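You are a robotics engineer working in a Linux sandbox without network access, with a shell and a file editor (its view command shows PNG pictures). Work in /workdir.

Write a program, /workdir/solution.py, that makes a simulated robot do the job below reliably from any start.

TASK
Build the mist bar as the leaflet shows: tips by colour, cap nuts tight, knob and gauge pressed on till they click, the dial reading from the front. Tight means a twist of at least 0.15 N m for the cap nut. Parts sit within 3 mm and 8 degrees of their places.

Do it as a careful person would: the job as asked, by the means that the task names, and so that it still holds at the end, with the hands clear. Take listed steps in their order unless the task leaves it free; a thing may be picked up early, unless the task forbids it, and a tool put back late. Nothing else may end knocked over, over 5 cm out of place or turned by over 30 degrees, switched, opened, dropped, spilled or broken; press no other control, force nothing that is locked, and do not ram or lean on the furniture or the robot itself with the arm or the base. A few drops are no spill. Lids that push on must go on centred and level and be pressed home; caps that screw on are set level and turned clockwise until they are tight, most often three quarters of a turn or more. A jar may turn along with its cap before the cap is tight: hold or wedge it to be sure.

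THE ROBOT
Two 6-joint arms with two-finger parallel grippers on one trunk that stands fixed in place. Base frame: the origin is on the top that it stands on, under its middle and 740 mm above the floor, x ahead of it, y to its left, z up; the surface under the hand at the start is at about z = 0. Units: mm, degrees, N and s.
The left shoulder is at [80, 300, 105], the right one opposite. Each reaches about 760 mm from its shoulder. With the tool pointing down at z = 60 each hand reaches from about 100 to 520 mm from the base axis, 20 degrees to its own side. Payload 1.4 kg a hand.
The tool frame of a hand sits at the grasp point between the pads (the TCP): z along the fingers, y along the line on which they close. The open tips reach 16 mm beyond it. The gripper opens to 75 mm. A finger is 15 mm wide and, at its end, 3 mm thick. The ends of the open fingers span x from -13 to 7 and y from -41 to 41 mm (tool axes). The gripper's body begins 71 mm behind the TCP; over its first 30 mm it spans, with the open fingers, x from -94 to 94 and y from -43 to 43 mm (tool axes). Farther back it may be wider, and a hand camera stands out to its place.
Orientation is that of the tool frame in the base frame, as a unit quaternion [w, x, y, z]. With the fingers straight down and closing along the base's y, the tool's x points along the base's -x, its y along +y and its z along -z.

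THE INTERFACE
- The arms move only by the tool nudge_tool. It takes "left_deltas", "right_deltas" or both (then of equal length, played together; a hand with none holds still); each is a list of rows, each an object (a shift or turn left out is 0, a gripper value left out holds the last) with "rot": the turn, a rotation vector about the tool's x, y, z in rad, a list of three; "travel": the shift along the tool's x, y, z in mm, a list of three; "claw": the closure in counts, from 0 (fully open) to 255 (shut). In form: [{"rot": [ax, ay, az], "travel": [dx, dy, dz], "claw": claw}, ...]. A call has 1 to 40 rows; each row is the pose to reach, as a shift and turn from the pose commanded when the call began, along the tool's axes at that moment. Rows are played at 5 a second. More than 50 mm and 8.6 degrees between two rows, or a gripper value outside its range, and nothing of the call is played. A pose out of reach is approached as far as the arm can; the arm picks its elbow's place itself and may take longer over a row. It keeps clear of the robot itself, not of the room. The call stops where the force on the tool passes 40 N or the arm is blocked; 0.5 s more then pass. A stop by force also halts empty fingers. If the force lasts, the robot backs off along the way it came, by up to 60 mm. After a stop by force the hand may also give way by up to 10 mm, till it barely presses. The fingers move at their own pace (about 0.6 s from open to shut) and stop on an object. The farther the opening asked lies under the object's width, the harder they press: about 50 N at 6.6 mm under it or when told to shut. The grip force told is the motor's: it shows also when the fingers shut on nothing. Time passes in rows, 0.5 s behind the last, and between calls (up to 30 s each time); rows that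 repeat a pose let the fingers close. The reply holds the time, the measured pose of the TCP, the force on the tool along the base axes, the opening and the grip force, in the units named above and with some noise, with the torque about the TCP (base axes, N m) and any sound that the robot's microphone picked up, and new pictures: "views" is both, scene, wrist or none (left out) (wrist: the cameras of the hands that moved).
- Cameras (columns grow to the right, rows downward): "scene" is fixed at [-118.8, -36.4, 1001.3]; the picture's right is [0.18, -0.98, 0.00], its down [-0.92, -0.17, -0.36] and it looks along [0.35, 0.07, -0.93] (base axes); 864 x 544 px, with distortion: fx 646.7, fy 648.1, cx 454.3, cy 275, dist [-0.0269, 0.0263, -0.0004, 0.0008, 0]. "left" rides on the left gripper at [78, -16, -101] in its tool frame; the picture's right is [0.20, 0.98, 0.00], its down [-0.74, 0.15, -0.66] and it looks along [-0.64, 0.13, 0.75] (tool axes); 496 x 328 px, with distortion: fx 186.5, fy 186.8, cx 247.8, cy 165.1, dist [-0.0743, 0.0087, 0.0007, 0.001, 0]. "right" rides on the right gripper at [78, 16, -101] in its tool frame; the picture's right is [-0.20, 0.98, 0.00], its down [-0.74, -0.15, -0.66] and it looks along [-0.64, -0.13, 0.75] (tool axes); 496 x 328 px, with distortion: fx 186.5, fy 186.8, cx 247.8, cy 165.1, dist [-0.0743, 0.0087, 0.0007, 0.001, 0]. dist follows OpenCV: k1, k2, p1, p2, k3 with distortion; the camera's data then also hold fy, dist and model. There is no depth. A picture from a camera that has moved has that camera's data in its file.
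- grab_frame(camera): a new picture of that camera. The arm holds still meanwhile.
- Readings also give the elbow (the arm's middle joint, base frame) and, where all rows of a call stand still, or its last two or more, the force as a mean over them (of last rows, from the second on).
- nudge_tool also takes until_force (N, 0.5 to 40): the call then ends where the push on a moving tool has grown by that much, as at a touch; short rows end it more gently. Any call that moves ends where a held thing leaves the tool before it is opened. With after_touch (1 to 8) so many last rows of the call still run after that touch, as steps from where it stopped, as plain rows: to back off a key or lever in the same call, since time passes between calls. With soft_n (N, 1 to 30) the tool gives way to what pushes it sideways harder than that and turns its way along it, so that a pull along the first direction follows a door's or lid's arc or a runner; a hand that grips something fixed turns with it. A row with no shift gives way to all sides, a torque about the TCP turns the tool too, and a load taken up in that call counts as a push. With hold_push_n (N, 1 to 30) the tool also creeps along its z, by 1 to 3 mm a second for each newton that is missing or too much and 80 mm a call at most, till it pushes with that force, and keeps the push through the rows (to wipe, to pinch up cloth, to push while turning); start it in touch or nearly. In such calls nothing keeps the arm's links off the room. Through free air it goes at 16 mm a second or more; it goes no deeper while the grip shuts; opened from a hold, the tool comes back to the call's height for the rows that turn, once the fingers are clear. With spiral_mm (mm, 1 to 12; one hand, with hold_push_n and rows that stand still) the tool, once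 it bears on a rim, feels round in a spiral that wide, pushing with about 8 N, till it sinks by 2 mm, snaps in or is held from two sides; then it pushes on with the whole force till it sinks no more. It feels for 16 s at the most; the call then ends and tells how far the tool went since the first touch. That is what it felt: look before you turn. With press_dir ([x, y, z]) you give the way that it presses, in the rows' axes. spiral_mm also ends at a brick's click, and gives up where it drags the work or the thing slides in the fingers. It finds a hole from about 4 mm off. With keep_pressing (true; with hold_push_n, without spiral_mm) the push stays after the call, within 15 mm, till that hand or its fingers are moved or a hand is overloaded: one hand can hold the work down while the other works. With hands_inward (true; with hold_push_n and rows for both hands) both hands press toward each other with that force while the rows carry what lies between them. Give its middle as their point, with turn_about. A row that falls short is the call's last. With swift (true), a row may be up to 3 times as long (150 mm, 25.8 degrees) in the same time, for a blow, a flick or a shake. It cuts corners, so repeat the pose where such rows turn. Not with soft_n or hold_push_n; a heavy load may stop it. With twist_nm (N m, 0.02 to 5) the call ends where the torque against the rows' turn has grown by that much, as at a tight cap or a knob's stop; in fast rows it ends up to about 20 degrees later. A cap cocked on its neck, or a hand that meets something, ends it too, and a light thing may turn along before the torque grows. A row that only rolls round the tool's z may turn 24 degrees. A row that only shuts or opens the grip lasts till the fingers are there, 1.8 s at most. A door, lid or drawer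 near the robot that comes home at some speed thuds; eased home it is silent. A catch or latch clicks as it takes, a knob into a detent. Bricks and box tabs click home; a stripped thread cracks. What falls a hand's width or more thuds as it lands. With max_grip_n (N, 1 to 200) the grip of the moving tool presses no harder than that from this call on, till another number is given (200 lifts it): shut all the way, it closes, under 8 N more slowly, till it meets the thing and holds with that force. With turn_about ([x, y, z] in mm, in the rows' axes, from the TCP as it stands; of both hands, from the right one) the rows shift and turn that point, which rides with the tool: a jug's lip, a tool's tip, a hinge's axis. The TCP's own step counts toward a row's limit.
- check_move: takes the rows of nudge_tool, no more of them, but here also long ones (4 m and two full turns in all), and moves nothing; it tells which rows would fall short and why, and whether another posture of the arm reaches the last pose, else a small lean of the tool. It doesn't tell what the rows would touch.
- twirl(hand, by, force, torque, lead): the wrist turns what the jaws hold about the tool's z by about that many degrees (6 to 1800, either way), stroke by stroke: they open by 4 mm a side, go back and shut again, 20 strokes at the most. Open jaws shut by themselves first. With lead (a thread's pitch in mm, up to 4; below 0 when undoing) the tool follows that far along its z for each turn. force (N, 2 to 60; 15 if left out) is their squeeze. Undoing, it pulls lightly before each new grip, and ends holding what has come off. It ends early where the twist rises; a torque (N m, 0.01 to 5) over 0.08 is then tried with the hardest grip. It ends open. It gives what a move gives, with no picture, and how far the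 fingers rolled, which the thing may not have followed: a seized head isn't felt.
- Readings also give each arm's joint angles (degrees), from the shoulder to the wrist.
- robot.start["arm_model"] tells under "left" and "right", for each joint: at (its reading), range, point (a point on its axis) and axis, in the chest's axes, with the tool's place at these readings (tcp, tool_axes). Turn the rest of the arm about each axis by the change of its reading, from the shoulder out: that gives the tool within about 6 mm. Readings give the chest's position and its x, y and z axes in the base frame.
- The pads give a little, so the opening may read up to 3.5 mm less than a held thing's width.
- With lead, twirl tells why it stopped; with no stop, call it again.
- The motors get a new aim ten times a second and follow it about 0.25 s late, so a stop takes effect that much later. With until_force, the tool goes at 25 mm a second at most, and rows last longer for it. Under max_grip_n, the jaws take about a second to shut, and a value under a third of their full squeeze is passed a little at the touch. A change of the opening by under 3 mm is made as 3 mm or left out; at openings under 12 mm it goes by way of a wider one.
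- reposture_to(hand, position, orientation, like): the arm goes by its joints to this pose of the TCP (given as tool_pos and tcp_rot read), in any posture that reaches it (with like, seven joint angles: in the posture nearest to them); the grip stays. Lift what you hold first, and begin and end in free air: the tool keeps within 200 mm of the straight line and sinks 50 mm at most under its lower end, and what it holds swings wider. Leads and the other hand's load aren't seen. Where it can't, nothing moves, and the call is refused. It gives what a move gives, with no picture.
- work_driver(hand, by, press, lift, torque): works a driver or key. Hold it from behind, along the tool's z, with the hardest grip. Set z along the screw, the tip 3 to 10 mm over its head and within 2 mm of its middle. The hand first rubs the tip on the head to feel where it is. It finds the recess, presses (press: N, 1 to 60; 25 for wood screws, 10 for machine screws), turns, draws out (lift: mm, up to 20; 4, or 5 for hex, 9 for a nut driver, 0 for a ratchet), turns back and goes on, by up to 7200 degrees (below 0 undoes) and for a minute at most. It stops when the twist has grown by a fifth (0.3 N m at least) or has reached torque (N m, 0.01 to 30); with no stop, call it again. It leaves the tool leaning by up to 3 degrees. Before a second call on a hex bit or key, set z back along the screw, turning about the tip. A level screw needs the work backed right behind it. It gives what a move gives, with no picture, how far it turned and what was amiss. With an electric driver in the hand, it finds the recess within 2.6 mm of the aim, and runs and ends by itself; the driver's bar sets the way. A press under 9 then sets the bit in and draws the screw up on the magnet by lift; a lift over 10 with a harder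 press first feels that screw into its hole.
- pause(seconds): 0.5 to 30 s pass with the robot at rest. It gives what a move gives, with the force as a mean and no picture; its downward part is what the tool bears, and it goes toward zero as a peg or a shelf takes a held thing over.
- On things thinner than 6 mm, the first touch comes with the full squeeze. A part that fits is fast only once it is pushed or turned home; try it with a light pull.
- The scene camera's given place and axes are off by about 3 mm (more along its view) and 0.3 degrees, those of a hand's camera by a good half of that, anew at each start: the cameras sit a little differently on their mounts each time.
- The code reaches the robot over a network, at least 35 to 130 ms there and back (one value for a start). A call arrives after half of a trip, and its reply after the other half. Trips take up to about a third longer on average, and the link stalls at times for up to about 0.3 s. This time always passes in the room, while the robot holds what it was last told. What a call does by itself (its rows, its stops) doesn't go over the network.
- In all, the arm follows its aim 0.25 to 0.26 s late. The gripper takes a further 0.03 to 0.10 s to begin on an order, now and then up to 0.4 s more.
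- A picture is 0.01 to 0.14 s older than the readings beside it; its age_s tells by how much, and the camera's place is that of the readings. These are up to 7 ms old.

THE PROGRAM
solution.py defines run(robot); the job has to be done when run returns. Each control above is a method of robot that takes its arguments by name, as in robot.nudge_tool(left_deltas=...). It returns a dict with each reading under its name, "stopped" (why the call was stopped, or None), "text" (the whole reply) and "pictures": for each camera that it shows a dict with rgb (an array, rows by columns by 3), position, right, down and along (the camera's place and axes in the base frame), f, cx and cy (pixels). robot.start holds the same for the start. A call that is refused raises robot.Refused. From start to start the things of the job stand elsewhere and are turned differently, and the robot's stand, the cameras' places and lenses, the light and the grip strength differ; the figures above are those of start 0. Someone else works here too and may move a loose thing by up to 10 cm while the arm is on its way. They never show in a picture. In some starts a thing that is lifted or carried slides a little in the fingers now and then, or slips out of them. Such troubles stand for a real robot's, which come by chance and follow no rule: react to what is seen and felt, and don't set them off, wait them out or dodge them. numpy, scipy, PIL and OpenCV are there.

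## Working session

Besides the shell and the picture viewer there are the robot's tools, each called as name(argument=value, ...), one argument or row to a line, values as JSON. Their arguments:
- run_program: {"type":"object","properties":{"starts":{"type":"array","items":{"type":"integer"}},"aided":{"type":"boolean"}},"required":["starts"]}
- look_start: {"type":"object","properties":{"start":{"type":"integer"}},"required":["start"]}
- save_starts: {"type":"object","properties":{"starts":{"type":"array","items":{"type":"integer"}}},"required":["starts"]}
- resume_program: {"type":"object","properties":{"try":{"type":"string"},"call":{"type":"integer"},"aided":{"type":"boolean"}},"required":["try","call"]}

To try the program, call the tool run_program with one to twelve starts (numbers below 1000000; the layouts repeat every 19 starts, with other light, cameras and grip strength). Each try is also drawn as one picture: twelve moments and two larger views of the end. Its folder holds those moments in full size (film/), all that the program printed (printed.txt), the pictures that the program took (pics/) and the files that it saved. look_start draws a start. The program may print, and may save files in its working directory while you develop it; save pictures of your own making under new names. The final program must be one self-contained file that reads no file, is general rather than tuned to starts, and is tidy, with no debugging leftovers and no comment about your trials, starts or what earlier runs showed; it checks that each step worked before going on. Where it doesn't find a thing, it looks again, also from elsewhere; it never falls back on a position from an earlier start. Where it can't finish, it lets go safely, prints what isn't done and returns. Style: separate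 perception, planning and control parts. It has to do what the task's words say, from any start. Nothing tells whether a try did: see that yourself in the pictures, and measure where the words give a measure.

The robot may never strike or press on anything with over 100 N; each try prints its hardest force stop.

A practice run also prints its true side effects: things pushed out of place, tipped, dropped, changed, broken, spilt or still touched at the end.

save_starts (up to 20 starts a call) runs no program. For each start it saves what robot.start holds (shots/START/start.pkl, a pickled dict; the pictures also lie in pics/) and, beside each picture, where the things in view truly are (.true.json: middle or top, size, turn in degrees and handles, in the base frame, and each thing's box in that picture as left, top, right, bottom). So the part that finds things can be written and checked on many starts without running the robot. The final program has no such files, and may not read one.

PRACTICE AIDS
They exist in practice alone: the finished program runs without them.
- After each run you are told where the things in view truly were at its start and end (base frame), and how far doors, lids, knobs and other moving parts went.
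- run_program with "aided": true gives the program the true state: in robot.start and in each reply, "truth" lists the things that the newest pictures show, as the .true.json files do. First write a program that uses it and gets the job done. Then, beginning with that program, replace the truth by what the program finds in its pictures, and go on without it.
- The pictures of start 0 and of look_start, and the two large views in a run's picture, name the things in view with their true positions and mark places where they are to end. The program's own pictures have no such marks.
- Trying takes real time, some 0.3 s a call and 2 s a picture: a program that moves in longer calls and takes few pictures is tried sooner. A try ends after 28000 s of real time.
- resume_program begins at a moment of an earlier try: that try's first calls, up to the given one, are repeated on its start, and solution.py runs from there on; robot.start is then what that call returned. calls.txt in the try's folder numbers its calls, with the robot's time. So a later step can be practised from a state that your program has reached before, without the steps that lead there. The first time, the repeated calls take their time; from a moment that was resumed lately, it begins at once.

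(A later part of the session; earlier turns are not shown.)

```bash
cd /workdir && sed -n 94,205p src/b*; cat src/d*
```

```text
FINGER_REACH = 15.5
FINGERTIP = [(6.6, 0, 14.8), (-4.8, 0, 15), (6.6, 2.7, 14.8), (-4.8, 2.7, 15),
             (6.6, 0, -12), (-27, 0, -12), (6.8, 7.3, -12), (-12, 7.3, -12)]
FINGER_SHANK = FINGERTIP[4:] + [(7, 0, -62), (-76, 0, -62), (7, 28, -62), (-76, 14, -62)]
FINGERS = {side: [Convex(np.array(corners) * (1, side, 1)) for corners in (FINGERTIP, FINGER_SHANK)]
           for side in (-1, 1)}
GRIPPER_BLOCKS = [box((-94, 8), (-45, 45), (-145, -69)), box((-100, 12), (-55, 55), (-260, -145))]
CAMERA_BLOCK = box((-16, 16), (-16, 16), (-26, 4))  # in the camera's frame


def gripper_solids(opening):
    """The gripper's solids, each with its pose in the tool's frame."""
    fingers = [(piece, pose(side * opening / 2 * Y_AXIS)) for side in FINGERS for piece in FINGERS[side]]
    return fingers + [(block, pose()) for block in GRIPPER_BLOCKS]


class Arm:
    """The joints of one arm, and how its true pose differs from what its motors read.

    `errors` holds the offset of each joint, the TCP's remaining shift in the
    start posture, the shift and turn of the camera on its mount, and how much
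    more than usual the big joints and the wrist sag under the arm's weight.
    """

    OFFSETS, SHIFT, MOUNT, SOFTNESS = slice(0, 6), slice(6, 9), slice(9, 15), slice(15, 17)
    ERROR_SPREAD = np.r_[rad([0.5, 0.4, 0.4, 3.5, 2.5, 2.0]), [2.5] * 3, [1.7] * 3, [rad(0.17)] * 3, 0.3, 0.3]
    PLAY = rad([0.09, 0.04, 0.04, 0.1, 0.1, 0.07])      # what no calibration takes out
    LINK_MASSES = np.array([0, 1.5, 1.0, 0.5, 0.4, 0.9])  # kg
    GIVE = rad([0, 0.05, 0.06, 0.47, 0.75, 0])           # per N m, unseen by the motors
    STIFFNESS = np.array([80, 80, 80, 10, 10, 10])       # N m per radian between a motor and its aim

    def __init__(self, model, chest, mount):
        real = [i for i, axis in enumerate(model["axis"]) if norm(axis) > 0.5]
        self.real = real
        self.home = rad(model["at"])[real]
        self.limits = rad(model["range"])[real].T
        self.points = apply(chest, model["point"])[real]
        self.axes = unit(np.array(model["axis"])[real] @ chest[:3, :3].T)
        self.home_tool = chest @ pose(model["tcp"], squared_up(model["tool_axes"]))
        self.twists = np.zeros((6, 4, 4))
        self.twists[:, :3, :3] = np.cross(np.eye(3), self.axes[:, None])
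        self.twists[:, :3, 3] = np.cross(self.points, self.axes)
        self.base = self.points[0] * (1, 1, 0)
        self.nominal_mount = mount
        self.errors = np.zeros(len(self.ERROR_SPREAD))

    def chain(self, joints):
        """The tool's pose as read, and a point and the direction of each joint's axis."""
        angle = (joints - self.home)[..., None, None]
        steps = np.eye(4) + np.sin(angle) * self.twists + (1 - np.cos(angle)) * (self.twists @ self.twists)
        frames = np.stack(list(itertools.accumulate(np.moveaxis(steps, -3, 0), np.matmul)), -3)
        points = (frames[..., :3, :3] @ self.points[..., None])[..., 0] + frames[..., :3, 3]
        return frames[..., -1, :, :] @ self.home_tool, points, (frames[..., :3, :3] @ self.axes[..., None])[..., 0]

    def read_tool(self, joints):
        return self.chain(joints)[0]

    def true_joints(self, joints, errors):
        tool, points, axes = self.chain(joints)
        hand = points[..., 5:, :] + 40 * tool[..., None, :3, 2]
        centres = np.concatenate([(points[..., :-1, :] + points[..., 1:, :]) / 2, hand], -2)
        moments = np.cumsum((self.LINK_MASSES[:, None] * centres)[..., ::-1, :], -2)[..., ::-1, :]
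        levers = moments - np.cumsum(self.LINK_MASSES[::-1])[::-1, None] * points
        torques = (np.cross(levers, -9.81e-3 * Z_AXIS) * axes).sum(-1)
        return joints + errors[self.OFFSETS] + torques * self.GIVE * (1 + np.repeat(errors[self.SOFTNESS], 3))

    def drift(self, errors):
        """The shift that leaves the TCP's reading about right in the start posture."""
        return errors[self.SHIFT] + (self.home_tool - self.read_tool(self.true_joints(self.home, errors)))[:3, 3]

    def tool(self, joints, errors=None):
        """The tool's true pose at these joint readings."""
        errors = self.errors if errors is None else errors
        return shifted(self.read_tool(self.true_joints(joints, errors)), self.drift(errors))

    def mount(self, errors=None):
        """The camera's true pose in the tool's frame."""
        return moved(self.nominal_mount, (self.errors if errors is None else errors)[self.MOUNT])

    def lead_for(self, joints, force, twist=0.0):
        """How far the joints' aim must lead them for the TCP to exert a force (N) and an upward twist (N m)."""
        tool, points, axes = self.chain(self.true_joints(joints, self.errors))
        return (np.cross(axes, tool[:3, 3] - points) @ force / 1000 + twist * axes[:, 2]) / self.STIFFNESS

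    def usable_limits(self):
        """Readings between which both the controller and the true joints allow a joint to go."""
        offsets = self.errors[self.OFFSETS]
        return self.limits[0] - np.minimum(offsets, 0), self.limits[1] - np.maximum(offsets, 0)

    def posture_for(self, targets):
        """Rough joints for tool poses that point more or less down."""
        azimuth = heading_of(targets[..., :3, 3] - self.base)
        joints = np.broadcast_to(self.home, azimuth.shape + (6,)).copy()
        joints[..., 0] += self.axes[0, 2] * wrap(azimuth - heading_of(self.points[3] - self.base))
        facing = heading_of(np.cross(targets[..., :3, 1], Z_AXIS))
        joints[..., 5] = wrap(facing - azimuth).clip(*self.limits[:, 5])
        return joints

    def solve_read(self, targets, joints, limits, rounds=14):
        """Joints within the limits whose readings come nearest to the targets; position counts most."""
        joints = np.array(joints)
        for _ in range(rounds):
            tool, points, axes = self.chain(joints)
            miss = np.concatenate([(targets - tool)[..., :3, 3], 15 * np.cross(
                tool[..., :3, :3], targets[..., :3, :3], axis=-2).sum(-1)], -1)
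            if np.abs(miss).max() < 1e-3:
                break
            moves = np.concatenate([np.cross(axes, tool[..., None, :3, 3] - points), 30 * axes], -1)
            for _ in range(2):
                normal = moves @ np.swapaxes(moves, -1, -2) + np.eye(6)
                step = np.linalg.solve(normal, moves @ miss[..., None])[..., 0]
                pinned = ((joints <= limits[0]) & (step < 0)) | ((joints >= limits[1]) & (step > 0))


# =============================================================================
# Perception: finding the bar and calibrating the arms
# =============================================================================

@dataclass(eq=False)
class Fixture:
    """Something on the table that is not to be moved."""
    blocks: list   # solids, each with its pose in the fixture's frame
    pose: np.ndarray
    layout: BoardLayout = None

    def solids(self):
        return [(solid, self.pose @ frame) for solid, frame in self.blocks]


@dataclass(eq=False)
class Mark:
    """A point of a thing (or, with no thing, of the tool) and where a picture shows it."""
    thing: object
    point: np.ndarray
    picture: Picture
    pixel: np.ndarray
    precision: np.ndarray


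def adjust(marks, rounds=4):
    """Fits the arms' errors, each picture's joint play and the things' places to the marks."""
    pictures = list(dict.fromkeys(mark.picture for mark in marks))
    arms = list(dict.fromkeys(picture.arm for picture in pictures))
    things = list(dict.fromkeys(mark.thing for mark in marks if mark.thing))
    spreads = [Arm.ERROR_SPREAD] * len(arms) + [Arm.PLAY] * len(pictures) + [np.array([30, 30, 0.2])] * len(things)
    ends = np.cumsum([len(spread) for spread in spreads])
    slots = {owner: np.arange(end - len(spread), end)
             for owner, spread, end in zip(arms + pictures + things, spreads, ends)}
    for _ in range(rounds):
        normal = np.diag(np.concatenate(spreads) ** -2.0)
        pull = -normal @ np.concatenate([arm.errors for arm in arms] + [picture.play for picture in pictures]
                                        + [np.zeros(3 * len(things))])
        for arm in arms:
            own = [picture for picture in pictures if picture.arm is arm]
            for picture, variants in zip(own, varied_poses(arm, own)):
                for mark in (mark for mark in marks if mark.picture is picture):
                    miss, slopes = mark_slopes(mark, *variants)
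                    weight = mark.precision / (1 + miss @ mark.precision @ miss / 9)
                    used = np.concatenate([slots[owner] for owner in (arm, picture, mark.thing) if owner])
                    normal[np.ix_(used, used)] += slopes.T @ weight @ slopes
                    pull[used] += slopes.T @ weight @ miss
        step = np.linalg.solve(normal, pull)
        for arm in arms:
            arm.errors = arm.errors + step[slots[arm]]
        for picture in pictures:
            picture.play = picture.play + step[slots[picture]]
        for thing in things:
            x, y, yaw = step[slots[thing]]
            thing.pose = moved(thing.pose, np.array([x, y, 0, 0, 0, yaw]))


NUDGE = 1e-4  # the step of numerical derivatives


def varied_poses(arm, pictures):
    """For each picture, the tool's and the mount's poses: as they are, then with each unknown nudged."""
    joints = np.array([picture.joints + picture.play for picture in pictures])
    errors = arm.errors + NUDGE * np.eye(len(arm.errors) + 1, len(arm.errors), -1)
    tools = [arm.tool(joints, each) for each in errors] + [arm.tool(joints + each) for each in NUDGE * np.eye(6)]
    mounts = np.array([arm.mount(each) for each in errors] + [arm.mount()] * 6)
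    return [(each, mounts) for each in np.stack(tools, 1)]


def mark_slopes(mark, tools, mounts):
    """How far a mark lies from its predicted pixel, and how that pixel moves with each unknown."""
    cameras, points = mounts, np.tile(mark.point, (len(mounts), 1))
    if mark.thing:
        place = apply(mark.thing.pose, mark.point)
        nudges = NUDGE * np.array([X_AXIS, Y_AXIS, np.cross(Z_AXIS, place - mark.thing.pose[:3, 3])])
        cameras = np.concatenate([tools @ mounts, [tools[0] @ mounts[0]] * 3])
        points = place + np.vstack([0 * points, nudges])
    pixels = mark.picture.lens.pixels(np.einsum("ni,nij->nj", points - cameras[:, :3, 3], cameras[:, :3, :3]))
    return mark.pixel - pixels[0], (pixels[1:] - pixels[0]).T / NUDGE


def finger_marks(picture):
    """The fingertips, which tell how the camera sits on its mount."""
    marks = []
    for side, (tip, _) in FINGERS.items():
        frame = pose(side * picture.opening / 2 * Y_AXIS)
        other = [(piece, picture.tool @ inverse(frame)) for piece in FINGERS[-side]]
        seen = sight(picture, tip, picture.tool @ frame, other, 8)
        if seen and seen.edge_score > 0.25:
            marks.append(Mark(None, apply(frame, tip.middle), picture, seen.pixel, seen.precision))
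    return marks


def stripes_in(picture):
    """Coloured patches of about the size of those on the bar, as (colour, middle, direction)."""
    stripes = []
    for colour in TIP_COLOURS:
        mask = credit_for(colour)[picture.colours] > 0.5
        labels, _ = ndimage.label(mask)
        for number, area in enumerate(ndimage.find_objects(labels), 1):
            rows, columns = np.nonzero(labels[area] == number)
            rays = picture.lens.rays[rows + area[0].start, columns + area[1].start] @ picture.camera[:3, :3].T
            if len(rows) < 25 or rays[:, 2].max() > -0.3:
                continue
            points = picture.eye + rays * (BAR_TOP - picture.eye[2]) / rays[:, 2:]
            variances, directions = np.linalg.eigh(np.cov(points[:, :2].T))
            width, length = np.sqrt(12 * variances.clip(0))
            if 25 < length < 58 and 5 < width < 0.55 * length:
                stripes.append((colour, points.mean(0), directions[:, 1]))
    return stripes


def patch_row_in(picture):
    """The bar's three patches from left to right as (colour, middle), if the picture shows them all."""
    for row in itertools.combinations(stripes_in(picture), 3):
        row = sorted(row, key=lambda stripe: -stripe[1][1])
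        left, middle, right = (stripe[1] for stripe in row)
        if (len({stripe[0] for stripe in row}) == 3 and abs(norm(left - right) - 120) < 22
                and norm((left + right) / 2 - middle) < 9
                and all(abs(stripe[2] @ unit(left - right)[:2]) > 0.9 for stripe in row)):
            return [stripe[:2] for stripe in row]
    return None


def find_bar(pictures):
    """The bar, the colours of its patches and rough marks for them; None if no picture shows the patches."""
    rows = {picture: row for picture in pictures if (row := patch_row_in(picture))}
    if not rows:
        return None
    orders = [tuple(colour for colour, _ in row) for row in rows.values()]
    colours = max(orders, key=orders.count)
    rows = {picture: row for (picture, row), order in zip(rows.items(), orders) if order == colours}
    places = np.median([[middle for _, middle in row] for row in rows.values()], 0)
    heading = flat_pose(*places[1, :2], heading_of(places[0] - places[2]) - np.pi / 2)
    blocks = [(block, pose()) for block in BAR_BLOCKS] + list(zip(PORT_SHAPES, map(pose, PORT_PLACES)))
    bar = Fixture(blocks, heading @ pose(-PATCH_PLACES[1] * (1, 1, 0)))
    marks = [Mark(bar, place, picture, picture.pixels(middle), np.eye(2) / 1.5 ** 2)
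             for picture, row in rows.items() for place, (_, middle) in zip(PATCH_PLACES, row)]
    return bar, colours, marks


def port_marks(picture, bar, reach):
    """The bar's empty ports, as far as the picture shows them."""
    marks = []
    for shape, place in zip(PORT_SHAPES, PORT_PLACES):
        others = picture.gripper() + [(solid, frame) for solid, frame in bar.solids() if solid is not shape]
        seen = sight(picture, shape, bar.pose @ pose(place), others, reach)
        if seen and seen.share > 0.5 and seen.edge_score > 0.25 and seen.colour_score > 0.4:
            marks.append(Mark(bar, place + shape.middle, picture, seen.pixel, seen.precision))
    return marks
```

```bash
cd /workdir && cat src/e*
```

```text
# =============================================================================
# Perception: finding the boards, the leaflet and the parts
# =============================================================================

CELL = 2.0
TABLE_X, TABLE_Y = np.arange(0, 640, CELL), np.arange(-720, 720, CELL)
TABLE_GRID = np.stack(np.meshgrid(TABLE_X, TABLE_Y, indexing="ij"), -1)


def top_view(pictures, height, solids):
    """For each cell of a level plane, the share of each colour in the pictures that show it."""
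    votes = np.zeros(TABLE_GRID.shape[:2] + (len(COLOURS),), "f4")
    for picture in pictures:
        distance = np.hypot(flat_distance(TABLE_GRID, picture.eye), picture.eye[2] - height)
        rows, columns = np.nonzero(distance < 460)
        pixels = picture.pixels(np.c_[TABLE_GRID[rows, columns], np.full(len(rows), height)])
        shown = picture.lens.shows(pixels)
        rows, columns, (across, down) = rows[shown], columns[shown], pixels[shown].round().astype(int).T
        rays = picture.lens.rays[::4, ::4] @ picture.camera[:3, :3].T
        depth = nearest_hit(picture.eye, rays.reshape(-1, 3), solids + picture.gripper()).reshape(rays.shape[:2])
        clear = ndimage.minimum_filter(depth, 3)[down // 4, across // 4] > distance[rows, columns] - 6
        votes[rows, columns, picture.colours[down, across]] += clear * (200 / distance[rows, columns]) ** 2
    return votes / (votes.sum(-1, keepdims=True) + 0.05)


def share_of(view, *colours):
    return view[..., [COLOURS.index(colour) for colour in colours]].sum(-1)


def read_cells(image, points):
    """The values of a top view at some points."""
    cells = (np.asarray(points)[..., :2] - TABLE_GRID[0, 0]) / CELL
    return ndimage.map_coordinates(image, np.moveaxis(cells, -1, 0), order=1)


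def best_rectangle(inside, outside, size, yaws):
    """The pose and score of the rectangle that `inside` fills best while `outside` surrounds it."""
    steps = np.arange(-norm(size) // 2 - 14, norm(size) // 2 + 15, CELL)
    grid = np.stack(np.meshgrid(steps, steps, [0], indexing="ij"), -1)[:, :, 0] - steps.mean() * np.array([1, 1, 0])
    best = -np.inf, None
    for yaw in yaws:
        beyond = (np.abs(grid @ turn(yaw * Z_AXIS))[..., :2] - np.array(size) / 2).max(-1)
        bands = (beyond > -10) & (beyond <= 0), (beyond > 0) & (beyond < 10)
        scores = sum(cv2.filter2D(image, -1, band.astype("f4") / band.sum(), borderType=cv2.BORDER_CONSTANT)
                     for image, band in zip((inside, outside), bands)) / 2
        if scores.max() > best[0]:
            best = scores.max(), flat_pose(*TABLE_GRID[np.unravel_index(scores.argmax(), scores.shape)], yaw)
    return best


def find_leaflet(low_view):
    """The leaflet, by the line on which it meets the table; None if there is none."""
    paper = share_of(low_view, "white", "grey") * (TABLE_GRID[..., 0] > 330)
    score, frame = best_rectangle(paper, share_of(low_view, "table"), (30, LEAFLET_WIDTH), rad(np.arange(-30, 31)))
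    return Fixture([(LEAFLET_BLOCK, pose())], frame @ pose(-12 * X_AXIS)) if score > 0.5 else None


def find_boards(low_view, strip_view):
    """The boards, from top views at the heights of their plates and of their strips."""
    def likelihood(board):
        """Dark holes tell which board it is and which way round; in doubt, its strip is at the back."""
        return read_cells(dark, apply(board.pose, board.layout.holes)).mean() + 0.2 * board.pose[0, 1]

    grey, table = (share_of(low_view + strip_view, *colours) / 2 for colours in (("grey", "white"), ("table",)))
    dark = cv2.blur(share_of(strip_view, "black"), (3, 3))
    boards = []
    for _ in BOARD_LAYOUTS:
        score, frame = best_rectangle(grey, table, BOARD_SIZE, rad(np.arange(0, 180, 2)))
        if score < 0.6:
            break
        grey[flat_distance(TABLE_GRID, frame[:3, 3]) < 90] = 0
        choices = [Fixture(BOARD_BLOCKS + layout.pegs, frame @ flat_pose(0, 0, yaw), layout)
                   for layout in BOARD_LAYOUTS for yaw in (0, np.pi)]
        boards.append(max(choices, key=likelihood))
    return boards


@dataclass(eq=False)
class Part:
    kind: Kind
    pose: np.ndarray
    score: float = 0.0

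    @property
    def middle(self):
        return apply(self.pose, self.kind.shape.middle)

    @property
    def axis(self):
        return self.pose[:3, 2]

    @property
    def upright(self):
        return self.axis[2] > 0.95

    @property
    def keyed(self):
        """Whether its turn about its axis is known and has to be kept track of."""
        return self.kind is GAUGE and self.upright

    def solids(self):
        return [(self.kind.shape, self.pose)]


FAIR_SCORE, GOOD_SCORE, SURE_SCORE = 0.7, 1.1, 1.35  # of sightings
POINTING_ERROR = 0.5  # pixels by which a calibrated picture may be off


def nearest_views(pictures, point, solids, count):
    """The pictures with the closest clear view of a point."""
    def clear(picture):
        way = point - picture.eye
        return (picture.lens.shows(picture.pixels(point), 8)
                and nearest_hit(picture.eye, unit(way)[None], solids + picture.gripper())[0] > norm(way) - 15)
    return list(itertools.islice(filter(clear, sorted(pictures, key=lambda picture: norm(picture.eye - point))), count))


def best_shift(sightings, spread, error=POINTING_ERROR):
    """The shift of the things sighted that fits the sightings best, if it is about as large as `spread`."""
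    shift = np.zeros(3)
    for tolerance in (np.inf, 9, 9):
        normal, pull = np.diag(np.array(spread, float) ** -2), np.zeros(3)
        for seen in sightings:
            pixel, slopes = jacobian(seen.picture.pixels, seen.point + shift)
            weight, miss = np.linalg.inv(np.linalg.inv(seen.precision) + error ** 2 * np.eye(2)), seen.pixel - pixel
            weight /= 1 + miss @ weight @ miss / tolerance
            normal, pull = normal + slopes.T @ weight @ slopes, pull + slopes.T @ weight @ (miss + slopes @ shift)
        shift = np.linalg.solve(normal, pull)
    return shift


def located(part, views, solids, reach):
    """The part, shifted by up to `reach` mm along the table to where the pictures show it, and scored there."""
    def sightings(frame, reach):
        found = [sight(view, part.kind.shape, frame, solids + view.gripper(),
                       int(np.ceil(reach / view.mm_per_pixel(part.middle)))) for view in views]
        return [seen for seen in found if seen]
    fair = [seen for seen in sightings(part.pose, reach) if seen.score > FAIR_SCORE]
    if not fair:
        return Part(part.kind, part.pose)
    frame = shifted(part.pose, best_shift(fair, (30, 30, 0.01)))
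    if abs(part.axis[2]) < 0.9:
        motions = np.array([np.r_[X_AXIS, 0, 0, 0], np.r_[Y_AXIS, 0, 0, 0],
                            pivot(frame, apply(frame, part.kind.shape.middle), 0.2 * Z_AXIS)])
        frame = fitted(fair[0].picture, part.kind.shape, frame, solids + fair[0].picture.gripper(), motions)
    scores = sorted((seen.score for seen in sightings(frame, 0.5)), reverse=True)
    return Part(part.kind, frame, float(np.mean(scores[:max(2, len(scores) - 1)] or 0)))


def needle_turn(views):
    """By how much to turn the gauge about its axis for its x to point to the top of the dial.

    Each view is a picture with the gauge's pose in it. The needle is the longest thin dark line from the middle.
    """
    angles, radii = rad(np.arange(0, 360, 2)), np.arange(3, 13)
    face = np.dstack([np.outer(np.cos(angles), radii), np.outer(np.sin(angles), radii)])
    face = np.pad(face, ((0, 0), (0, 0), (0, 1)), constant_values=GAUGE.shape.top)
    evidence = 0
    for picture, frame in views:
        grey = cv2.remap(smoothed(picture)[0][..., 1], picture.pixels(apply(frame, face)).astype("f4"), None, cv2.INTER_LINEAR)
        line = np.minimum(np.roll(grey, 12, 0), np.roll(grey, -12, 0)) - grey
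        evidence = evidence + np.sort(line, 1)[:, :6].mean(1).clip(0)
    return wrap(angles[ndimage.gaussian_filter1d(evidence, 1.5, mode="wrap").argmax()] - NEEDLE_ANGLE)


def colour_spots(kind, views):
    """Points where the top views show a spot of the kind's colour, the most distinct first."""
    size = 2 * int(kind.shape.radius / CELL / 1.5) + 1
    shares = [view @ credit_for(kind.colour) ** 3 for view in views.values()]
    contrast = np.array([cv2.blur(share, (size, size)) - cv2.blur(share, (3 * size,) * 2) for share in shares])
    best = contrast.max(0)
    rows, columns = np.nonzero((best == ndimage.maximum_filter(best, size + 2)) & (best > 0.15))
    heights = np.array(list(views))[contrast[:, rows, columns].argmax(0)]
    return np.c_[TABLE_GRID[rows, columns], heights][np.argsort(-best[rows, columns])]


class Scene:
    """What is known of the things on the table."""

    VIEW_HEIGHTS = 3, STRIP_TOP, 24, 40

    def __init__(self, arms):
        self.robot_solids = [(MAST, pose())] + [(ARM_FOOT, pose(arm.base)) for arm in arms]
        self.bar = self.leaflet = self.patch_colours = self.bare_table = None
        self.boards, self.loose, self.marks = [], [], []
        self.stacks = [[] for _ in PORT_PLACES]  # the parts on each port

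    @property
    def fitted(self):
        return [part for stack in self.stacks for part in stack]

    def fixed_solids(self):
        fixtures = [fixture for fixture in (self.bar, self.leaflet, *self.boards) if fixture]
        return self.robot_solids + [solid for fixture in fixtures for solid in fixture.solids()]

    def solids(self, without=None):
        return self.fixed_solids() + [solid for part in self.loose + self.fitted if part is not without
                                      for solid in part.solids()]

    def port(self, number):
        """The pose of a port's mouth."""
        return self.bar.pose @ pose(PORT_PLACES[number])

    def on_table(self, point, margin=0):
        return abs(point[1] - self.bar.pose[1, 3]) < TABLE_HALF_WIDTH - margin

    def calibrate(self, pictures):
        """Finds the bar and calibrates the arms against it. Tells whether that worked."""
        found = find_bar(pictures)
        if found is None:
            return False
        self.bar, self.patch_colours, patches = found
        fingers = [mark for picture in pictures if picture.opening > 10 for mark in finger_marks(picture)]
        adjust(fingers + patches, 6)
        for reach in (8, 3):
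            self.marks = fingers + [mark for picture in pictures for mark in port_marks(picture, self.bar, reach)]
            adjust(self.marks)
        return True

    def port_sightings(self, arm):
        return sum(mark.thing is self.bar and mark.picture.arm is arm for mark in self.marks)

    def bar_shift(self, picture, held=()):
        """How far the ports lie from their known places, as this one picture has it."""
        sightings = []
        for number, shape in enumerate(PORT_SHAPES):
            others = [solid for solid in self.solids() if solid[0] is not shape] + picture.gripper() + list(held)
            seen = sight(picture, shape, self.port(number), others, 4)
            if seen and seen.edge_score > 0.3 and seen.colour_score > 0.3:
                sightings.append(seen)
        return best_shift(sightings, (2, 2, 2), 0.2)

    def mouth(self, picture, number, held):
        """The point on the table under a port's axis, or under the peg that stands in it, as this picture has it."""
        shift = self.bar_shift(picture, held)
        for peg in (part for part in self.stacks[number] if part.kind in (STRAINER, SPOOL)):
            seen = sight(picture, peg.kind.shape, shifted(peg.pose, shift), self.solids(peg) + picture.gripper() + held, 2)
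            if seen and seen.score > GOOD_SCORE:
                shift = shift + best_shift([seen], (0.4, 0.4, 0.01), 0.2)
        return self.port(number)[:3, 3] * (1, 1, 0) + shift

    def refine_calibration(self, pictures):
        """Adds the standing parts to the marks, which carries the calibration to all of the table."""
        for part in (part for part in self.loose if part.axis[2] > 0.99 and part.score > GOOD_SCORE):
            solids = self.solids(without=part)
            for picture in nearest_views(pictures, part.middle, solids, 10):
                seen = sight(picture, part.kind.shape, part.pose, solids + picture.gripper(), 3)
                if seen and seen.score > GOOD_SCORE and seen.share > 0.8 and norm(picture.eye - part.middle) < 400:
                    self.marks.append(Mark(part, part.kind.shape.middle, picture, seen.pixel, seen.precision))
        adjust(self.marks)

    def find_fixtures(self, pictures):
        low_view, strip_view = (top_view(pictures, height, self.robot_solids + self.bar.solids())
                                for height in self.VIEW_HEIGHTS[:2])
        self.bare_table = share_of(low_view, "table") > 0.6
        self.leaflet = find_leaflet(low_view)
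        self.boards = find_boards(low_view, strip_view)

    def missing(self, kind):
        return kind.count - sum(part.kind is kind for part in self.loose + self.fitted)

    def find_parts(self, pictures):
        """Looks in the pictures for all parts whose place is not known."""
        tall = self.robot_solids + [solid for fixture in (self.bar, self.leaflet) if fixture for solid in fixture.solids()]
        views = {height: top_view(pictures, height, tall) for height in self.VIEW_HEIGHTS}
        found = []
        for kind in filter(self.missing, KINDS):
            own = []
            points = filter(self.may_hold_part, [*self.seats(kind), *colour_spots(kind, views)])
            for point in itertools.islice(points, 8 + 4 * kind.count):
                if sum(part.score > SURE_SCORE for part in own) >= self.missing(kind):
                    break
                part = self.examine(kind, point, pictures)
                rivals = [other for other in own if flat_distance(part.middle, other.middle) < 11]
                if part.score > max([FAIR_SCORE] + [other.score for other in rivals]) and self.may_hold_part(part.middle):
                    own = [other for other in own if other not in rivals] + [part]
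            found += own
        for part in sorted(found, key=lambda part: -part.score):
            if self.missing(part.kind) and self.may_hold_part(part.middle):
                self.add_loose(part, pictures)

    def add_loose(self, part, pictures):
        if part.keyed:
            solids = self.solids()
            views = [(view, located(part, [view], solids, 3).pose) for view in nearest_views(pictures, part.middle, solids, 4)]
            part.pose = part.pose @ flat_pose(0, 0, needle_turn(views) if views else 0)
        self.loose.append(part)

    def seat_of(self, kind, port):
        """The pose of a part that is home on a port."""
        return raised(self.port(port), kind.fit.seat - PORT_TOP)

    def seen_on(self, port, kind, picture):
        """The part of this kind that the picture shows on a port, at its height there; None if there is none."""
        seat = self.seat_of(kind, port)
        shift, others = self.bar_shift(picture, [(kind.shape, seat)]), self.solids() + picture.gripper()
        found = [(seen, lift) for lift in (0, 4, 9, 15)
                 if (seen := sight(picture, kind.shape, raised(shifted(seat, shift), lift), others, 3, 0.1))]
        trace('   seen_on', [(lift, round(seen.edge_score, 2), round(seen.colour_score, 2), round(best_shift([seen], (0.3, 0.3, 10))[2], 1)) for seen, lift in found])  #DEV
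        seen, lift = max(found, default=(None, 0), key=lambda each: each[0].score)
        if not seen or seen.score < FAIR_SCORE:
            return None
        return Part(kind, raised(seat, lift + best_shift([seen], (0.3, 0.3, 10))[2]), seen.score)

    def may_hold_part(self, point):
        """Whether a point is on the table and clear of everything known that may look like a part."""
        point = np.r_[point[:2], 20]
        holes = [apply(board.pose, hole) for board in self.boards for hole in board.layout.holes]
        taken = holes + [part.middle for part in self.loose] + [self.port(number)[:3, 3] for number in range(5)]
        solids = self.robot_solids + self.bar.solids()[1:] + (self.leaflet.solids() if self.leaflet else [])
        return self.on_table(point) and flat_distance(taken, point).min() > 11 and clearances(point[None], solids)[0] > 3

    def seats(self, kind):
        """The places where the boards hold parts of a kind."""
        return [apply(board.pose, seat) for board in self.boards for owner, seat in board.layout.seats if owner is kind]

    def floor_at(self, point):
        """The height of the level surface on which a part would rest at a point."""
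        flats = [solid for solid in self.fixed_solids() if isinstance(solid[0], Convex)]
        return max(0.0, 100 - nearest_hit(np.r_[point[:2], 100], -Z_AXIS[None], flats)[0])

    def poses_at(self, kind, point):
        """The poses in which a part may rest with its colour at a point of the table."""
        for seat in self.seats(kind):
            if flat_distance(seat, point) < 9:
                return [pose(seat)]
        shape, floor = kind.shape, self.floor_at(point)
        coloured = [band for band, material in enumerate(shape.materials) if material == kind.colour]
        along = np.mean(shape.profile[coloured, 1]) - shape.middle[2]
        rotations = [(turn(yaw * Z_AXIS) @ turn(lean * Y_AXIS), height) for lean, height in shape.rests()
                     for yaw in rad(np.arange(0, 360, 24) if np.sin(lean) > 0.1 else [0])]
        return [pose(np.r_[point[:2] - along * rotation[:2, 2], floor + height] - rotation @ shape.middle, rotation)
                for rotation, height in rotations]

    def examine(self, kind, point, pictures):
        """The best reading of the pictures as a part of this kind near a point."""
        solids = self.solids()
        views = nearest_views(pictures, point, solids, 5)
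        guesses = [located(Part(kind, frame), views[:1], solids, 8) for frame in self.poses_at(kind, point)]
        guesses = sorted(guesses, key=lambda part: -part.score - abs(part.axis[2]) ** 9)[:4]
        return max((located(part, views, solids, 5) for part in guesses), key=lambda part: part.score + 0.04 * part.axis[2])


class Hold:
    """A part between the fingers."""

    def __init__(self, picture, part):
        self.kind, self.grip = part.kind, inverse(picture.tool) @ part.pose
        axis = self.grip[:3, 2]
        aligning = turn_vector(turn_onto(axis, unit(axis * (1, 0, 1))))
        self.grip = pose(apply(self.grip, part.kind.grip.height * Z_AXIS), turn(aligning) @ self.grip[:3, :3]) @ pose(
            -part.kind.grip.height * Z_AXIS)
        self.height_known = False

    def corners(self):
        """Points that enclose the part, in the tool's frame."""
        shape = self.kind.shape
        return apply(self.grip, list(itertools.product(*[(-shape.radius, shape.radius)] * 2, (shape.bottom, shape.top))))

    def motions(self, tool, slide, swing):
        """The steps that the part can take between the pads."""
        frame, (x, y, z) = tool @ self.grip, tool[:3, :3].T
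        steps = [np.r_[size * axis, 0, 0, 0] for size, axis in ((0.7, x), (0.4, y), (slide, z))]
        return np.array(steps + [pivot(frame, apply(frame, self.kind.grip.height * Z_AXIS), swing * y)])

    def seen_in(self, picture, solids):
        """The part's pose as the picture shows it, after following any slip in the fingers; None if it is not there."""
        tool, shape, others = picture.tool, self.kind.shape, solids + picture.gripper()
        seen = sight(picture, shape, tool @ self.grip, others, 3)
        if not seen or seen.score < FAIR_SCORE or norm(seen.pixel - picture.pixels(seen.point)) > 2:
            swings = [moved(tool @ self.grip, self.motions(tool, 0, swing)[-1]) for swing in rad(np.arange(-60, 61, 10))]
            found = [(seen, frame) for frame in swings if (seen := sight(picture, shape, frame, others, 12))]
            seen, frame = max(found, default=(None, None), key=lambda each: each[0].score + 0.3 * each[1][:3, 2] @ tool[:3, :3] @ self.grip[:3, 2])
            if not seen or seen.score < FAIR_SCORE:
                return None
            self.grip, self.height_known = inverse(tool) @ shifted(frame, best_shift([seen], (1, 1, 3))), False
            self.grip = inverse(tool) @ fitted(picture, shape, tool @ self.grip, others, self.motions(tool, 2, 0.1))
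        return fitted(picture, shape, tool @ self.grip, others, self.motions(tool, 0.3, 0.02))

    def stands_at(self, picture, frame, height):
        """Takes note of the true height of the part's foot, which one camera can't tell from its distance."""
        ray = unit(frame[:3, 3] - picture.eye)
        self.grip = inverse(picture.tool) @ shifted(frame, ray * (height - frame[2, 3]) / ray[2])
        self.height_known = True
```

```bash
cd /workdir && cat src/f* src/g*
```

```text
# =============================================================================
# Planning: grasps, detours over the table, and paths
# =============================================================================

DOWNWARD = np.diag([-1.0, 1.0, -1.0])
TRAVEL_HEIGHT = 88.0          # of the lowest point of the hand and of what it holds
SPINS = rad(np.arange(0, 360, 15))
UPRIGHT_TILTS, OTHER_TILTS = rad([0, -10, 10, 20, 30]), rad([-39, -36, -24, -12, 0, 12, 24, 36, 42, 46])
STROKE = -SPINS[:7]           # the turns through which the hand takes a cap nut between two grips
DETOUR_COST = 6.0
NO_WAY, cost_of = (np.inf, None), itemgetter(0)


def pointing(yaw, tilt=0.0):
    """The orientation of a tool whose fingers point down and lean by `tilt` toward the heading `yaw`."""
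    return turn(yaw * Z_AXIS) @ turn(-tilt * Y_AXIS) @ DOWNWARD


@lru_cache(maxsize=None)
def gripper_points(openings):
    """Points that cover the gripper at some openings, and the extra room that each should have."""
    pieces = [(piece.surface(gap) + side * opening / 2 * Y_AXIS, room) for opening in openings for side in FINGERS
              for piece, gap, room in zip(FINGERS[side], (5, 11), (0, 1))]
    pieces += [(block.surface(30), 5) for block in GRIPPER_BLOCKS]
    return np.vstack([points for points, _ in pieces]), np.concatenate([[room] * len(points) for points, room in pieces])


def room_around(arm, tools, openings, solids):
    """For each tool pose, how much room the gripper and its camera have to spare."""
    points, needed = gripper_points(openings)
    camera = apply(arm.nominal_mount, CAMERA_BLOCK.corners)
    points, needed = np.vstack([points, camera]), np.r_[needed, [5] * len(camera)]
    placed = points @ np.swapaxes(tools[:, :3, :3], 1, 2) + tools[:, None, :3, 3]
    return (np.minimum(clearances(placed, solids), placed[..., 2]) - needed).min(1)


def reach_costs(arm, tools):
    """For each tool pose, how awkward it is for the arm; inf where it is out of reach."""
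    joints = arm.solve(tools)
    miss = arm.tool(joints) - tools
    low, high = arm.usable_limits()
    spare = deg(np.minimum(joints - low, high - joints)).min(-1)
    reached = (norm(miss[..., :3, 3], axis=-1) < 0.5) & (np.abs(miss[..., :3, :3]).max((-1, -2)) < 0.005) & (spare > 1.5)
    return np.where(reached, (10 - spare).clip(0) ** 2 / 20 + 0.4 * joints[..., 5] ** 2, np.inf)


def pose_costs(arm, tools, openings, solids):
    """For each tool pose, how hard it is to work there, coming from above; inf where it can't be done."""
    costs = np.full(len(tools), np.inf)
    near = np.flatnonzero((tools[:, 2, 2] < -0.55) & (flat_distance(tools[:, :3, 3], arm.base) < 700))
    if len(near):
        costs[near] = reach_costs(arm, np.array([tools[near], raised(tools[near], 30)])).max(0)
    reached = np.flatnonzero(np.isfinite(costs))
    if len(reached):
        room = room_around(arm, tools[reached], openings, solids)
        costs[reached] += np.where(room > 0.3, (6 - room).clip(0) ** 2 / 4, np.inf)
    return costs


def stances(frame):
    """The poses that look the same as this one for a round part, and have a level y for the pads to close along."""
    axis = frame[:3, 2]
    if abs(axis[2]) > 0.95:
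        return [frame @ flat_pose(0, 0, spin) for spin in SPINS]
    across = unit(np.cross(Z_AXIS, axis))
    return [pose(frame[:3, 3], np.c_[np.cross(side * across, axis), side * across, axis]) for side in (-1, 1)]


def grasp_at(kind, stance, tilt, floor):
    """The tool's pose for taking a part, with the fingertips as deep as the floor allows."""
    rotation = pointing(heading_of(stance[:3, 1]) - np.pi / 2, tilt)
    tool = pose(apply(stance, kind.grip.height * Z_AXIS) + (kind.grip.depth - FINGER_REACH) * rotation[:, 2], rotation)
    lowest = max(floor + 1, apply(stance, kind.grip.height * Z_AXIS)[2] - kind.grip.depth)
    return shifted(tool, (lowest - apply(tool, FINGERTIP)[:, 2].min()) * rotation[:, 2] / rotation[2, 2])


@dataclass
class Move:
    """One hand takes a part and brings it to another pose."""
    arm: Arm
    part: Part
    grasp: np.ndarray     # the tool's pose when it takes the part
    opening: float        # of the fingers as they come down
    goal: np.ndarray      # the part's pose at the end
    release: np.ndarray   # the tool's pose there
    cost: float


class Planner:
    """Chooses the arm, the grasp and any detours by which a part gets to its place."""

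    def __init__(self, scene, arms):
        self.scene, self.arms = scene, arms

    def grasps(self, part, arm, tilts):
        """For each way of holding the part, the best grasp, as (grip, tool pose, opening, cost).

        The grip is the tool's pose in the part's frame.
        """
        kind, solids, floor = part.kind, self.scene.solids(without=part), self.scene.floor_at(part.middle)
        frames = stances(part.pose)
        groups = [frames] if len(frames) > 2 and not part.keyed else [[frame] for frame in frames]
        for group, tilt in itertools.product(groups, tilts):
            tools = np.array([grasp_at(kind, frame, tilt, floor) for frame in group])
            openings = [kind.grip.width + spare for spare in (14, 8)]
            costs = np.array([pose_costs(arm, tools, (opening, kind.grip.width), solids) + extra
                              for opening, extra in zip(openings, (0, 1.5))])
            width, best = np.unravel_index(costs.argmin(), costs.shape)
            if np.isfinite(costs.min()):
                grip = inverse(part.pose if part.keyed else group[best]) @ tools[best]
                yield grip, tools[best], openings[width], costs.min()

    def moves(self, part, goals, short=0.0):
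        """For each arm and goal, the best move there, if there is one. The hand lets go `short` above the goal."""
        kind, solids = part.kind, self.scene.solids(without=part)
        tilts = UPRIGHT_TILTS if part.upright else OTHER_TILTS
        best = {}
        for arm in self.arms:
            for grip, grasp, opening, cost in self.grasps(part, arm, tilts):
                lean = deg(np.arccos(-grasp[2, 2].clip(-1, 1)))
                for number, goal in enumerate(goals):
                    frames = np.array([goal] if part.keyed else stances(goal))
                    costs = pose_costs(arm, raised(frames @ grip, short), (kind.grip.width + 8,), solids)
                    if kind is NUT and short:
                        costs = np.max([np.roll(costs, steps) for steps in range(len(STROKE))], 0)
                    costs = costs + cost + (lean / 10) ** 2 * part.upright
                    if costs.min() < getattr(best.get((arm, number)), "cost", np.inf):
                        frame = frames[costs.argmin()]
                        best[arm, number] = Move(arm, part, grasp, opening, frame, frame @ grip, costs.min())
        return sorted(best.values(), key=lambda move: move.cost)

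    def free_spots(self, part, arms, count):
        """Open places on the table that the arms reach with ease."""
        points = np.pad(TABLE_GRID[::8, ::8], ((0, 0), (0, 0), (0, 1)), constant_values=2)
        bare = ndimage.distance_transform_edt(self.scene.bare_table)[::8, ::8] * CELL
        room = clearances(points, self.scene.solids(without=part), 70.0)
        awkward = sum((np.abs(flat_distance(points, arm.base) - 300) - 70).clip(0) for arm in arms)
        merit = np.where((bare > 12) & (room > 20), room - 0.4 * awkward - 0.03 * flat_distance(points, part.middle), -np.inf)
        spots = []
        while len(spots) < count and np.isfinite(merit.max()):
            spots.append(points[np.unravel_index(merit.argmax(), merit.shape)] * (1, 1, 0))
            merit[flat_distance(points, spots[-1]) < 45] = -np.inf
        return spots

    def resting_places(self, part):
        """Poses on the table in which the part may be put down: first the upright ones, then those on its side."""
        shape = part.kind.shape
        spots = [spot for arms in (self.arms, *zip(self.arms)) for spot in self.free_spots(part, arms, len(arms) + 1)]
        yield [flat_pose(*spot[:2], 0) for spot in spots]
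        if not part.upright:
            lean, height = min(shape.rests(), key=lambda rest: abs(rest[0] - np.pi / 2))
            yield [pose(spot + height * Z_AXIS, turn(yaw * Z_AXIS) @ turn(lean * Y_AXIS)) @ pose(-shape.middle)
                   for spot in spots[::2] for yaw in SPINS[::3]]

    def best_way(self, part, goal, detours):
        """The cost and the first move of the easiest way to the goal by at most so many stops on the table."""
        fit = part.kind.fit
        ways = [(move.cost, move) for move in self.moves(part, [goal], fit.release - fit.seat)] if part.upright else []
        for rests in self.resting_places(part) if detours else []:
            if min(ways, default=NO_WAY, key=cost_of)[0] < (2 if part.upright else np.inf) * DETOUR_COST:
                break
            for move in self.moves(part, rests)[:8]:
                onward, _ = self.best_way(Part(part.kind, move.goal), goal, detours - 1)
                ways.append((DETOUR_COST + move.cost + onward, move))
                if detours > 1 and np.isfinite(onward):
                    break
        return min([NO_WAY] + ways, key=cost_of)

    def next_move(self, kind, goal):
        """The first move of the easiest way to bring a part of this kind to the goal; None if there is no way."""
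        parts = [part for part in self.scene.loose if part.kind is kind]
        for detours in range(3):
            cost, move = min([NO_WAY] + [self.best_way(part, goal, detours) for part in parts], key=cost_of)
            if cost < (np.inf if detours else 2 * DETOUR_COST):
                break
        return move


class HoleSearch:
    """Where to aim a part next, given that the camera may be a little off and where the part did not go in.

    Places are offsets from the hole as seen, along and across the camera's line of sight.
    """

    DOUBT, CAPTURE = np.array([1.5, 0.7]), 0.7

    def __init__(self):
        self.places = np.stack(np.meshgrid(*[np.arange(-5, 5.1, 0.25)] * 2), -1)
        self.odds = (1 + ((self.places / self.DOUBT) ** 2).sum(-1) / 4) ** -3

    def next_place(self):
        return self.places.reshape(-1, 2)[ndimage.gaussian_filter(self.odds, 2).argmax()]

    def rule_out(self, place):
        self.odds *= 1 - 0.8 * np.exp(-(norm(self.places - place, axis=-1) / self.CAPTURE) ** 2 / 2)


def above(tool, held=()):
    """The tool pose, raised if need be till the gripper and the points that it holds are at travel height."""
    lowest = apply(tool, np.vstack([gripper_points((40,))[0], *held]))[:, 2].min()
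    return raised(tool, max(0.0, TRAVEL_HEIGHT - lowest))


def route(arm, start, end, solids):
    """Joint readings that lead from one raised posture to another, drawn in and up where that is needed."""
    shares = np.linspace(0, 1, 25)[:, None]
    plain = start + shares * (end - start)
    tools = arm.tool(plain)
    tools[:, 2, 3] = np.linspace(tools[0, 2, 3], tools[-1, 2, 3], len(tools))
    inward = unit((arm.base - tools[:, :3, 3]) * (1, 1, 0))
    choices = []
    for pull, lift in ((0, 0), (50, 10), (100, 30), (150, 60), (-50, 30), (-100, 60)):
        path = arm.solve(shifted(tools, np.sin(np.pi * shares) * (pull * inward + lift * Z_AXIS)), plain)
        room = room_around(arm, arm.tool(path), (40,), solids)
        choices.append((room.min(), path[1:]))
        if room.min() > min(12, room[0] - 1, room[-1] - 1):
            break
    return max(choices, key=lambda choice: choice[0])[1]


def arm_solids(arm, joints, opening):
    """An arm's links and gripper as obstacles, each with its pose."""
    ends = arm.chain(joints)[1][[1, 2, 3, 5]]
    links = [(cylinder(50, norm(end - start)), pose(start, turn_onto(Z_AXIS, unit(end - start))))
             for start, end in zip(ends, ends[1:])]
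    tool = arm.tool(joints)
    return links + [(solid, tool @ frame) for solid, frame in gripper_solids(opening)]


# =============================================================================
# Control: moving one hand
# =============================================================================

FULL_OPENING = 75.0
ROWS_PER_CALL = 20
SHOULDER, WRIST = [1], [3, 4]  # the joints that lift the tool, and those that swing it sideways
JOINT_LAG = rad([0.17, 0.24, 0.2, 0.27, 0.2, 0.2])  # by which friction keeps each joint behind its aim


class Trouble(Exception):
    """A step did not go as planned."""


class Hand:
    """One arm with its gripper and camera. All poses given to it are true poses."""

    def __init__(self, robot, side):
        self.robot, self.side = robot, side
        start, view = robot.start, robot.start["pictures"][side]
        self.arm = Arm(start["arm_model"][side], pose(start["chest position"], squared_up(start["chest axes"])), None)
        self.arm.nominal_mount = inverse(self.arm.home_tool) @ self.read_camera(view)
        self.lens = Lens(view)
        self.take_in(start)
        self.aim = self.joints

    @staticmethod
    def read_camera(view):
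        return pose(view["position"], squared_up([view["right"], view["down"], view["along"]]))

    def take_in(self, reply):
        """Updates the hand's state from a reply."""
        w, x, y, z = reply[self.side + "_tcp_rot"]
        reading = pose(reply[self.side + "_tool_pos"], Rotation.from_quat([x, y, z, w]).as_matrix())
        view = (reply.get("pictures") or {}).get(self.side)
        if view:
            reading[:3, :3] = (self.read_camera(view) @ inverse(self.arm.nominal_mount))[:3, :3]
        joints = rad(reply[self.side + "_joint angles"])[self.arm.real]
        self.joints = self.arm.solve_read(reading, joints, (joints - 0.1, joints + 0.1), 3)
        self.opening = reply[self.side + "_width"]
        self.reply = reply
        self.picture = Picture(view["rgb"], self.lens, self.arm, self.joints, self.opening) if view else None

    @property
    def tool(self):
        return self.arm.tool(self.joints)

    def strides(self, waypoints, speed):
        """How many rows each step between some joint readings takes at `speed` mm a second."""
        tools = self.arm.read_tool(waypoints)
        turns = Rotation.from_matrix(tools[1:, :3, :3] @ np.swapaxes(tools[:-1, :3, :3], 1, 2)).magnitude()
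        return np.maximum(norm(np.diff(tools[:, :3, 3], axis=0), axis=1) / (0.2 * speed), turns / rad(7)) + 1e-9

    def play(self, path, opening=None, look=False, **options):
        """Sends the aim along a path of joint readings, a row or more each."""
        path = np.vstack([self.aim, path])
        path = np.vstack([np.linspace(start, end, int(np.ceil(rows / 1.1)) + 1)[1:]
                          for start, end, rows in zip(path, path[1:], self.strides(path, 200))])
        for first in range(0, len(path), ROWS_PER_CALL):
            piece = path[first:first + ROWS_PER_CALL]
            steps = inverse(self.arm.read_tool(self.aim)) @ self.arm.read_tool(piece)
            rows = [{"travel": step[:3, 3].tolist(), "rot": turn_vector(step[:3, :3]).tolist()} for step in steps]
            if opening is not None:
                for row in rows:
                    row["claw"] = int(round(255 * np.clip(1 - opening / FULL_OPENING, 0, 1)))
            views = "wrist" if look and first + ROWS_PER_CALL >= len(path) else "none"
            self.take_in(self.robot.nudge_tool(**{self.side + "_deltas": rows}, views=views, **options))
            self.aim = piece[-1]
            if self.reply["stopped"]:
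                why = self.reply["stopped"]
                self.relax()
                raise Trouble(f"the {self.side} hand was stopped: {why}")

    def relax(self):
        """Sets the aim to where the hand is, as a stopped call leaves the aim at an unknown place."""
        self.aim = self.joints
        reading = self.arm.read_tool(self.aim)
        self.take_in(self.robot.reposture_to(
            hand=self.side, position=reading[:3, 3].tolist(), like=self.reply[self.side + "_joint angles"],
            orientation=np.roll(Rotation.from_matrix(reading[:3, :3]).as_quat(), 1).tolist()))

    def hold(self, rows=1, **options):
        self.play([self.aim] * rows, **options)

    def look(self):
        """A picture from where the hand is now."""
        if self.picture is None:
            self.hold(look=True)
        return self.picture

    def follow(self, waypoints, speed=150.0, **options):
        """Goes smoothly through closely spaced joint readings, at most at `speed` mm a second."""
        waypoints = np.vstack([self.aim, waypoints])
        progress = np.r_[0, np.cumsum(self.strides(waypoints, speed))]
        pace = np.minimum(1, 0.4 + 0.3 * np.arange(500))
        paces = next(paces for paces in (np.minimum(pace[:count], pace[:count][::-1]) for count in range(1, 500))
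                     if paces.sum() >= progress[-1])
        marks = np.cumsum(paces) / paces.sum() * progress[-1]
        path = np.stack([np.interp(marks, progress, joint) for joint in waypoints.T], -1)
        self.play(list(path) + [path[-1]] * options.get("look", False), **options)

    def aim_for(self, joints):
        """The aim that should bring the joints to rest at these readings, given their friction."""
        way = joints - self.joints
        lag = self.aim - self.joints
        lag = np.sign(way) * np.clip(np.sign(way) * lag, 0.5 * JOINT_LAG, 3 * JOINT_LAG)
        lag = np.where(np.abs(way) > rad(0.7), np.sign(way) * JOINT_LAG, lag)
        aim = np.where(np.abs(way) > rad(0.04), joints + lag, self.aim)
        return aim.clip(*self.arm.limits)

    def glide(self, target, speed=60.0, **options):
        """Moves the tool along a straight line."""
        start = self.tool
        step = step_between(start, target)
        shares = np.linspace(0, 1, 2 + int(norm(step[:3]) / 8 + norm(step[3:]) / 0.1))[1:]
        path = self.arm.solve(np.array([moved(start, share * step) for share in shares]),
                              np.tile(self.joints, (len(shares), 1)))
        self.follow(path + self.aim_for(path[-1]) - path[-1], speed, **options)

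    def slopes(self, point):
        """For each joint, how a point that rides with the tool moves as the joint turns."""
        _, points, axes = self.arm.chain(self.arm.true_joints(self.joints, self.arm.errors))
        return np.cross(axes, point - self.arm.drift(self.arm.errors) - points)

    def inch(self, point, shift, moving, rows=1, **options):
        """Shifts a point that rides with the tool by turning only some joints. Friction keeps the others still."""
        way = np.zeros(6)
        way[moving] = np.linalg.lstsq(self.slopes(point)[moving].T, shift, rcond=None)[0]
        aim = np.where(np.abs(way) > rad(0.06), self.aim_for(self.joints + way), self.joints)
        self.play([aim - way * (1 - row / rows) for row in range(1, rows + 1)], **options)

    def wiggle(self, size=rad(1.2), **options):
        """Stirs with the wrist, which works a part that has caught its hole further in."""
        angles = np.arange(0, 4 * np.pi, np.pi / 3)
        path = np.tile(self.aim, (len(angles) + 1, 1))
        path[:-1, WRIST] += size * np.c_[np.cos(angles), np.sin(angles)]
        self.play(list(path), **options)

    def press(self, force, **options):
        """Pushes straight down with this force (N). Tells whether a click was heard."""
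        self.play([self.joints + self.arm.lead_for(self.joints, -force * Z_AXIS)] * 3, **options)
        return any(sound in self.reply["text"].partition("heard:")[2] for sound in ("snap", "click"))

    @property
    def twist(self):
        """The torque (N m) with which the hand turns clockwise, seen from above."""
        return self.reply[self.side + "_ft_torque"][2]

    def ease(self):
        """Takes the strain off the joints, so that the hand does not spring when it lets go."""
        self.play([self.joints])

    def close(self, force):
        self.hold(2, opening=0, max_grip_n=force, look=True)

    def open(self, opening):
        self.hold(2, opening=opening)
```

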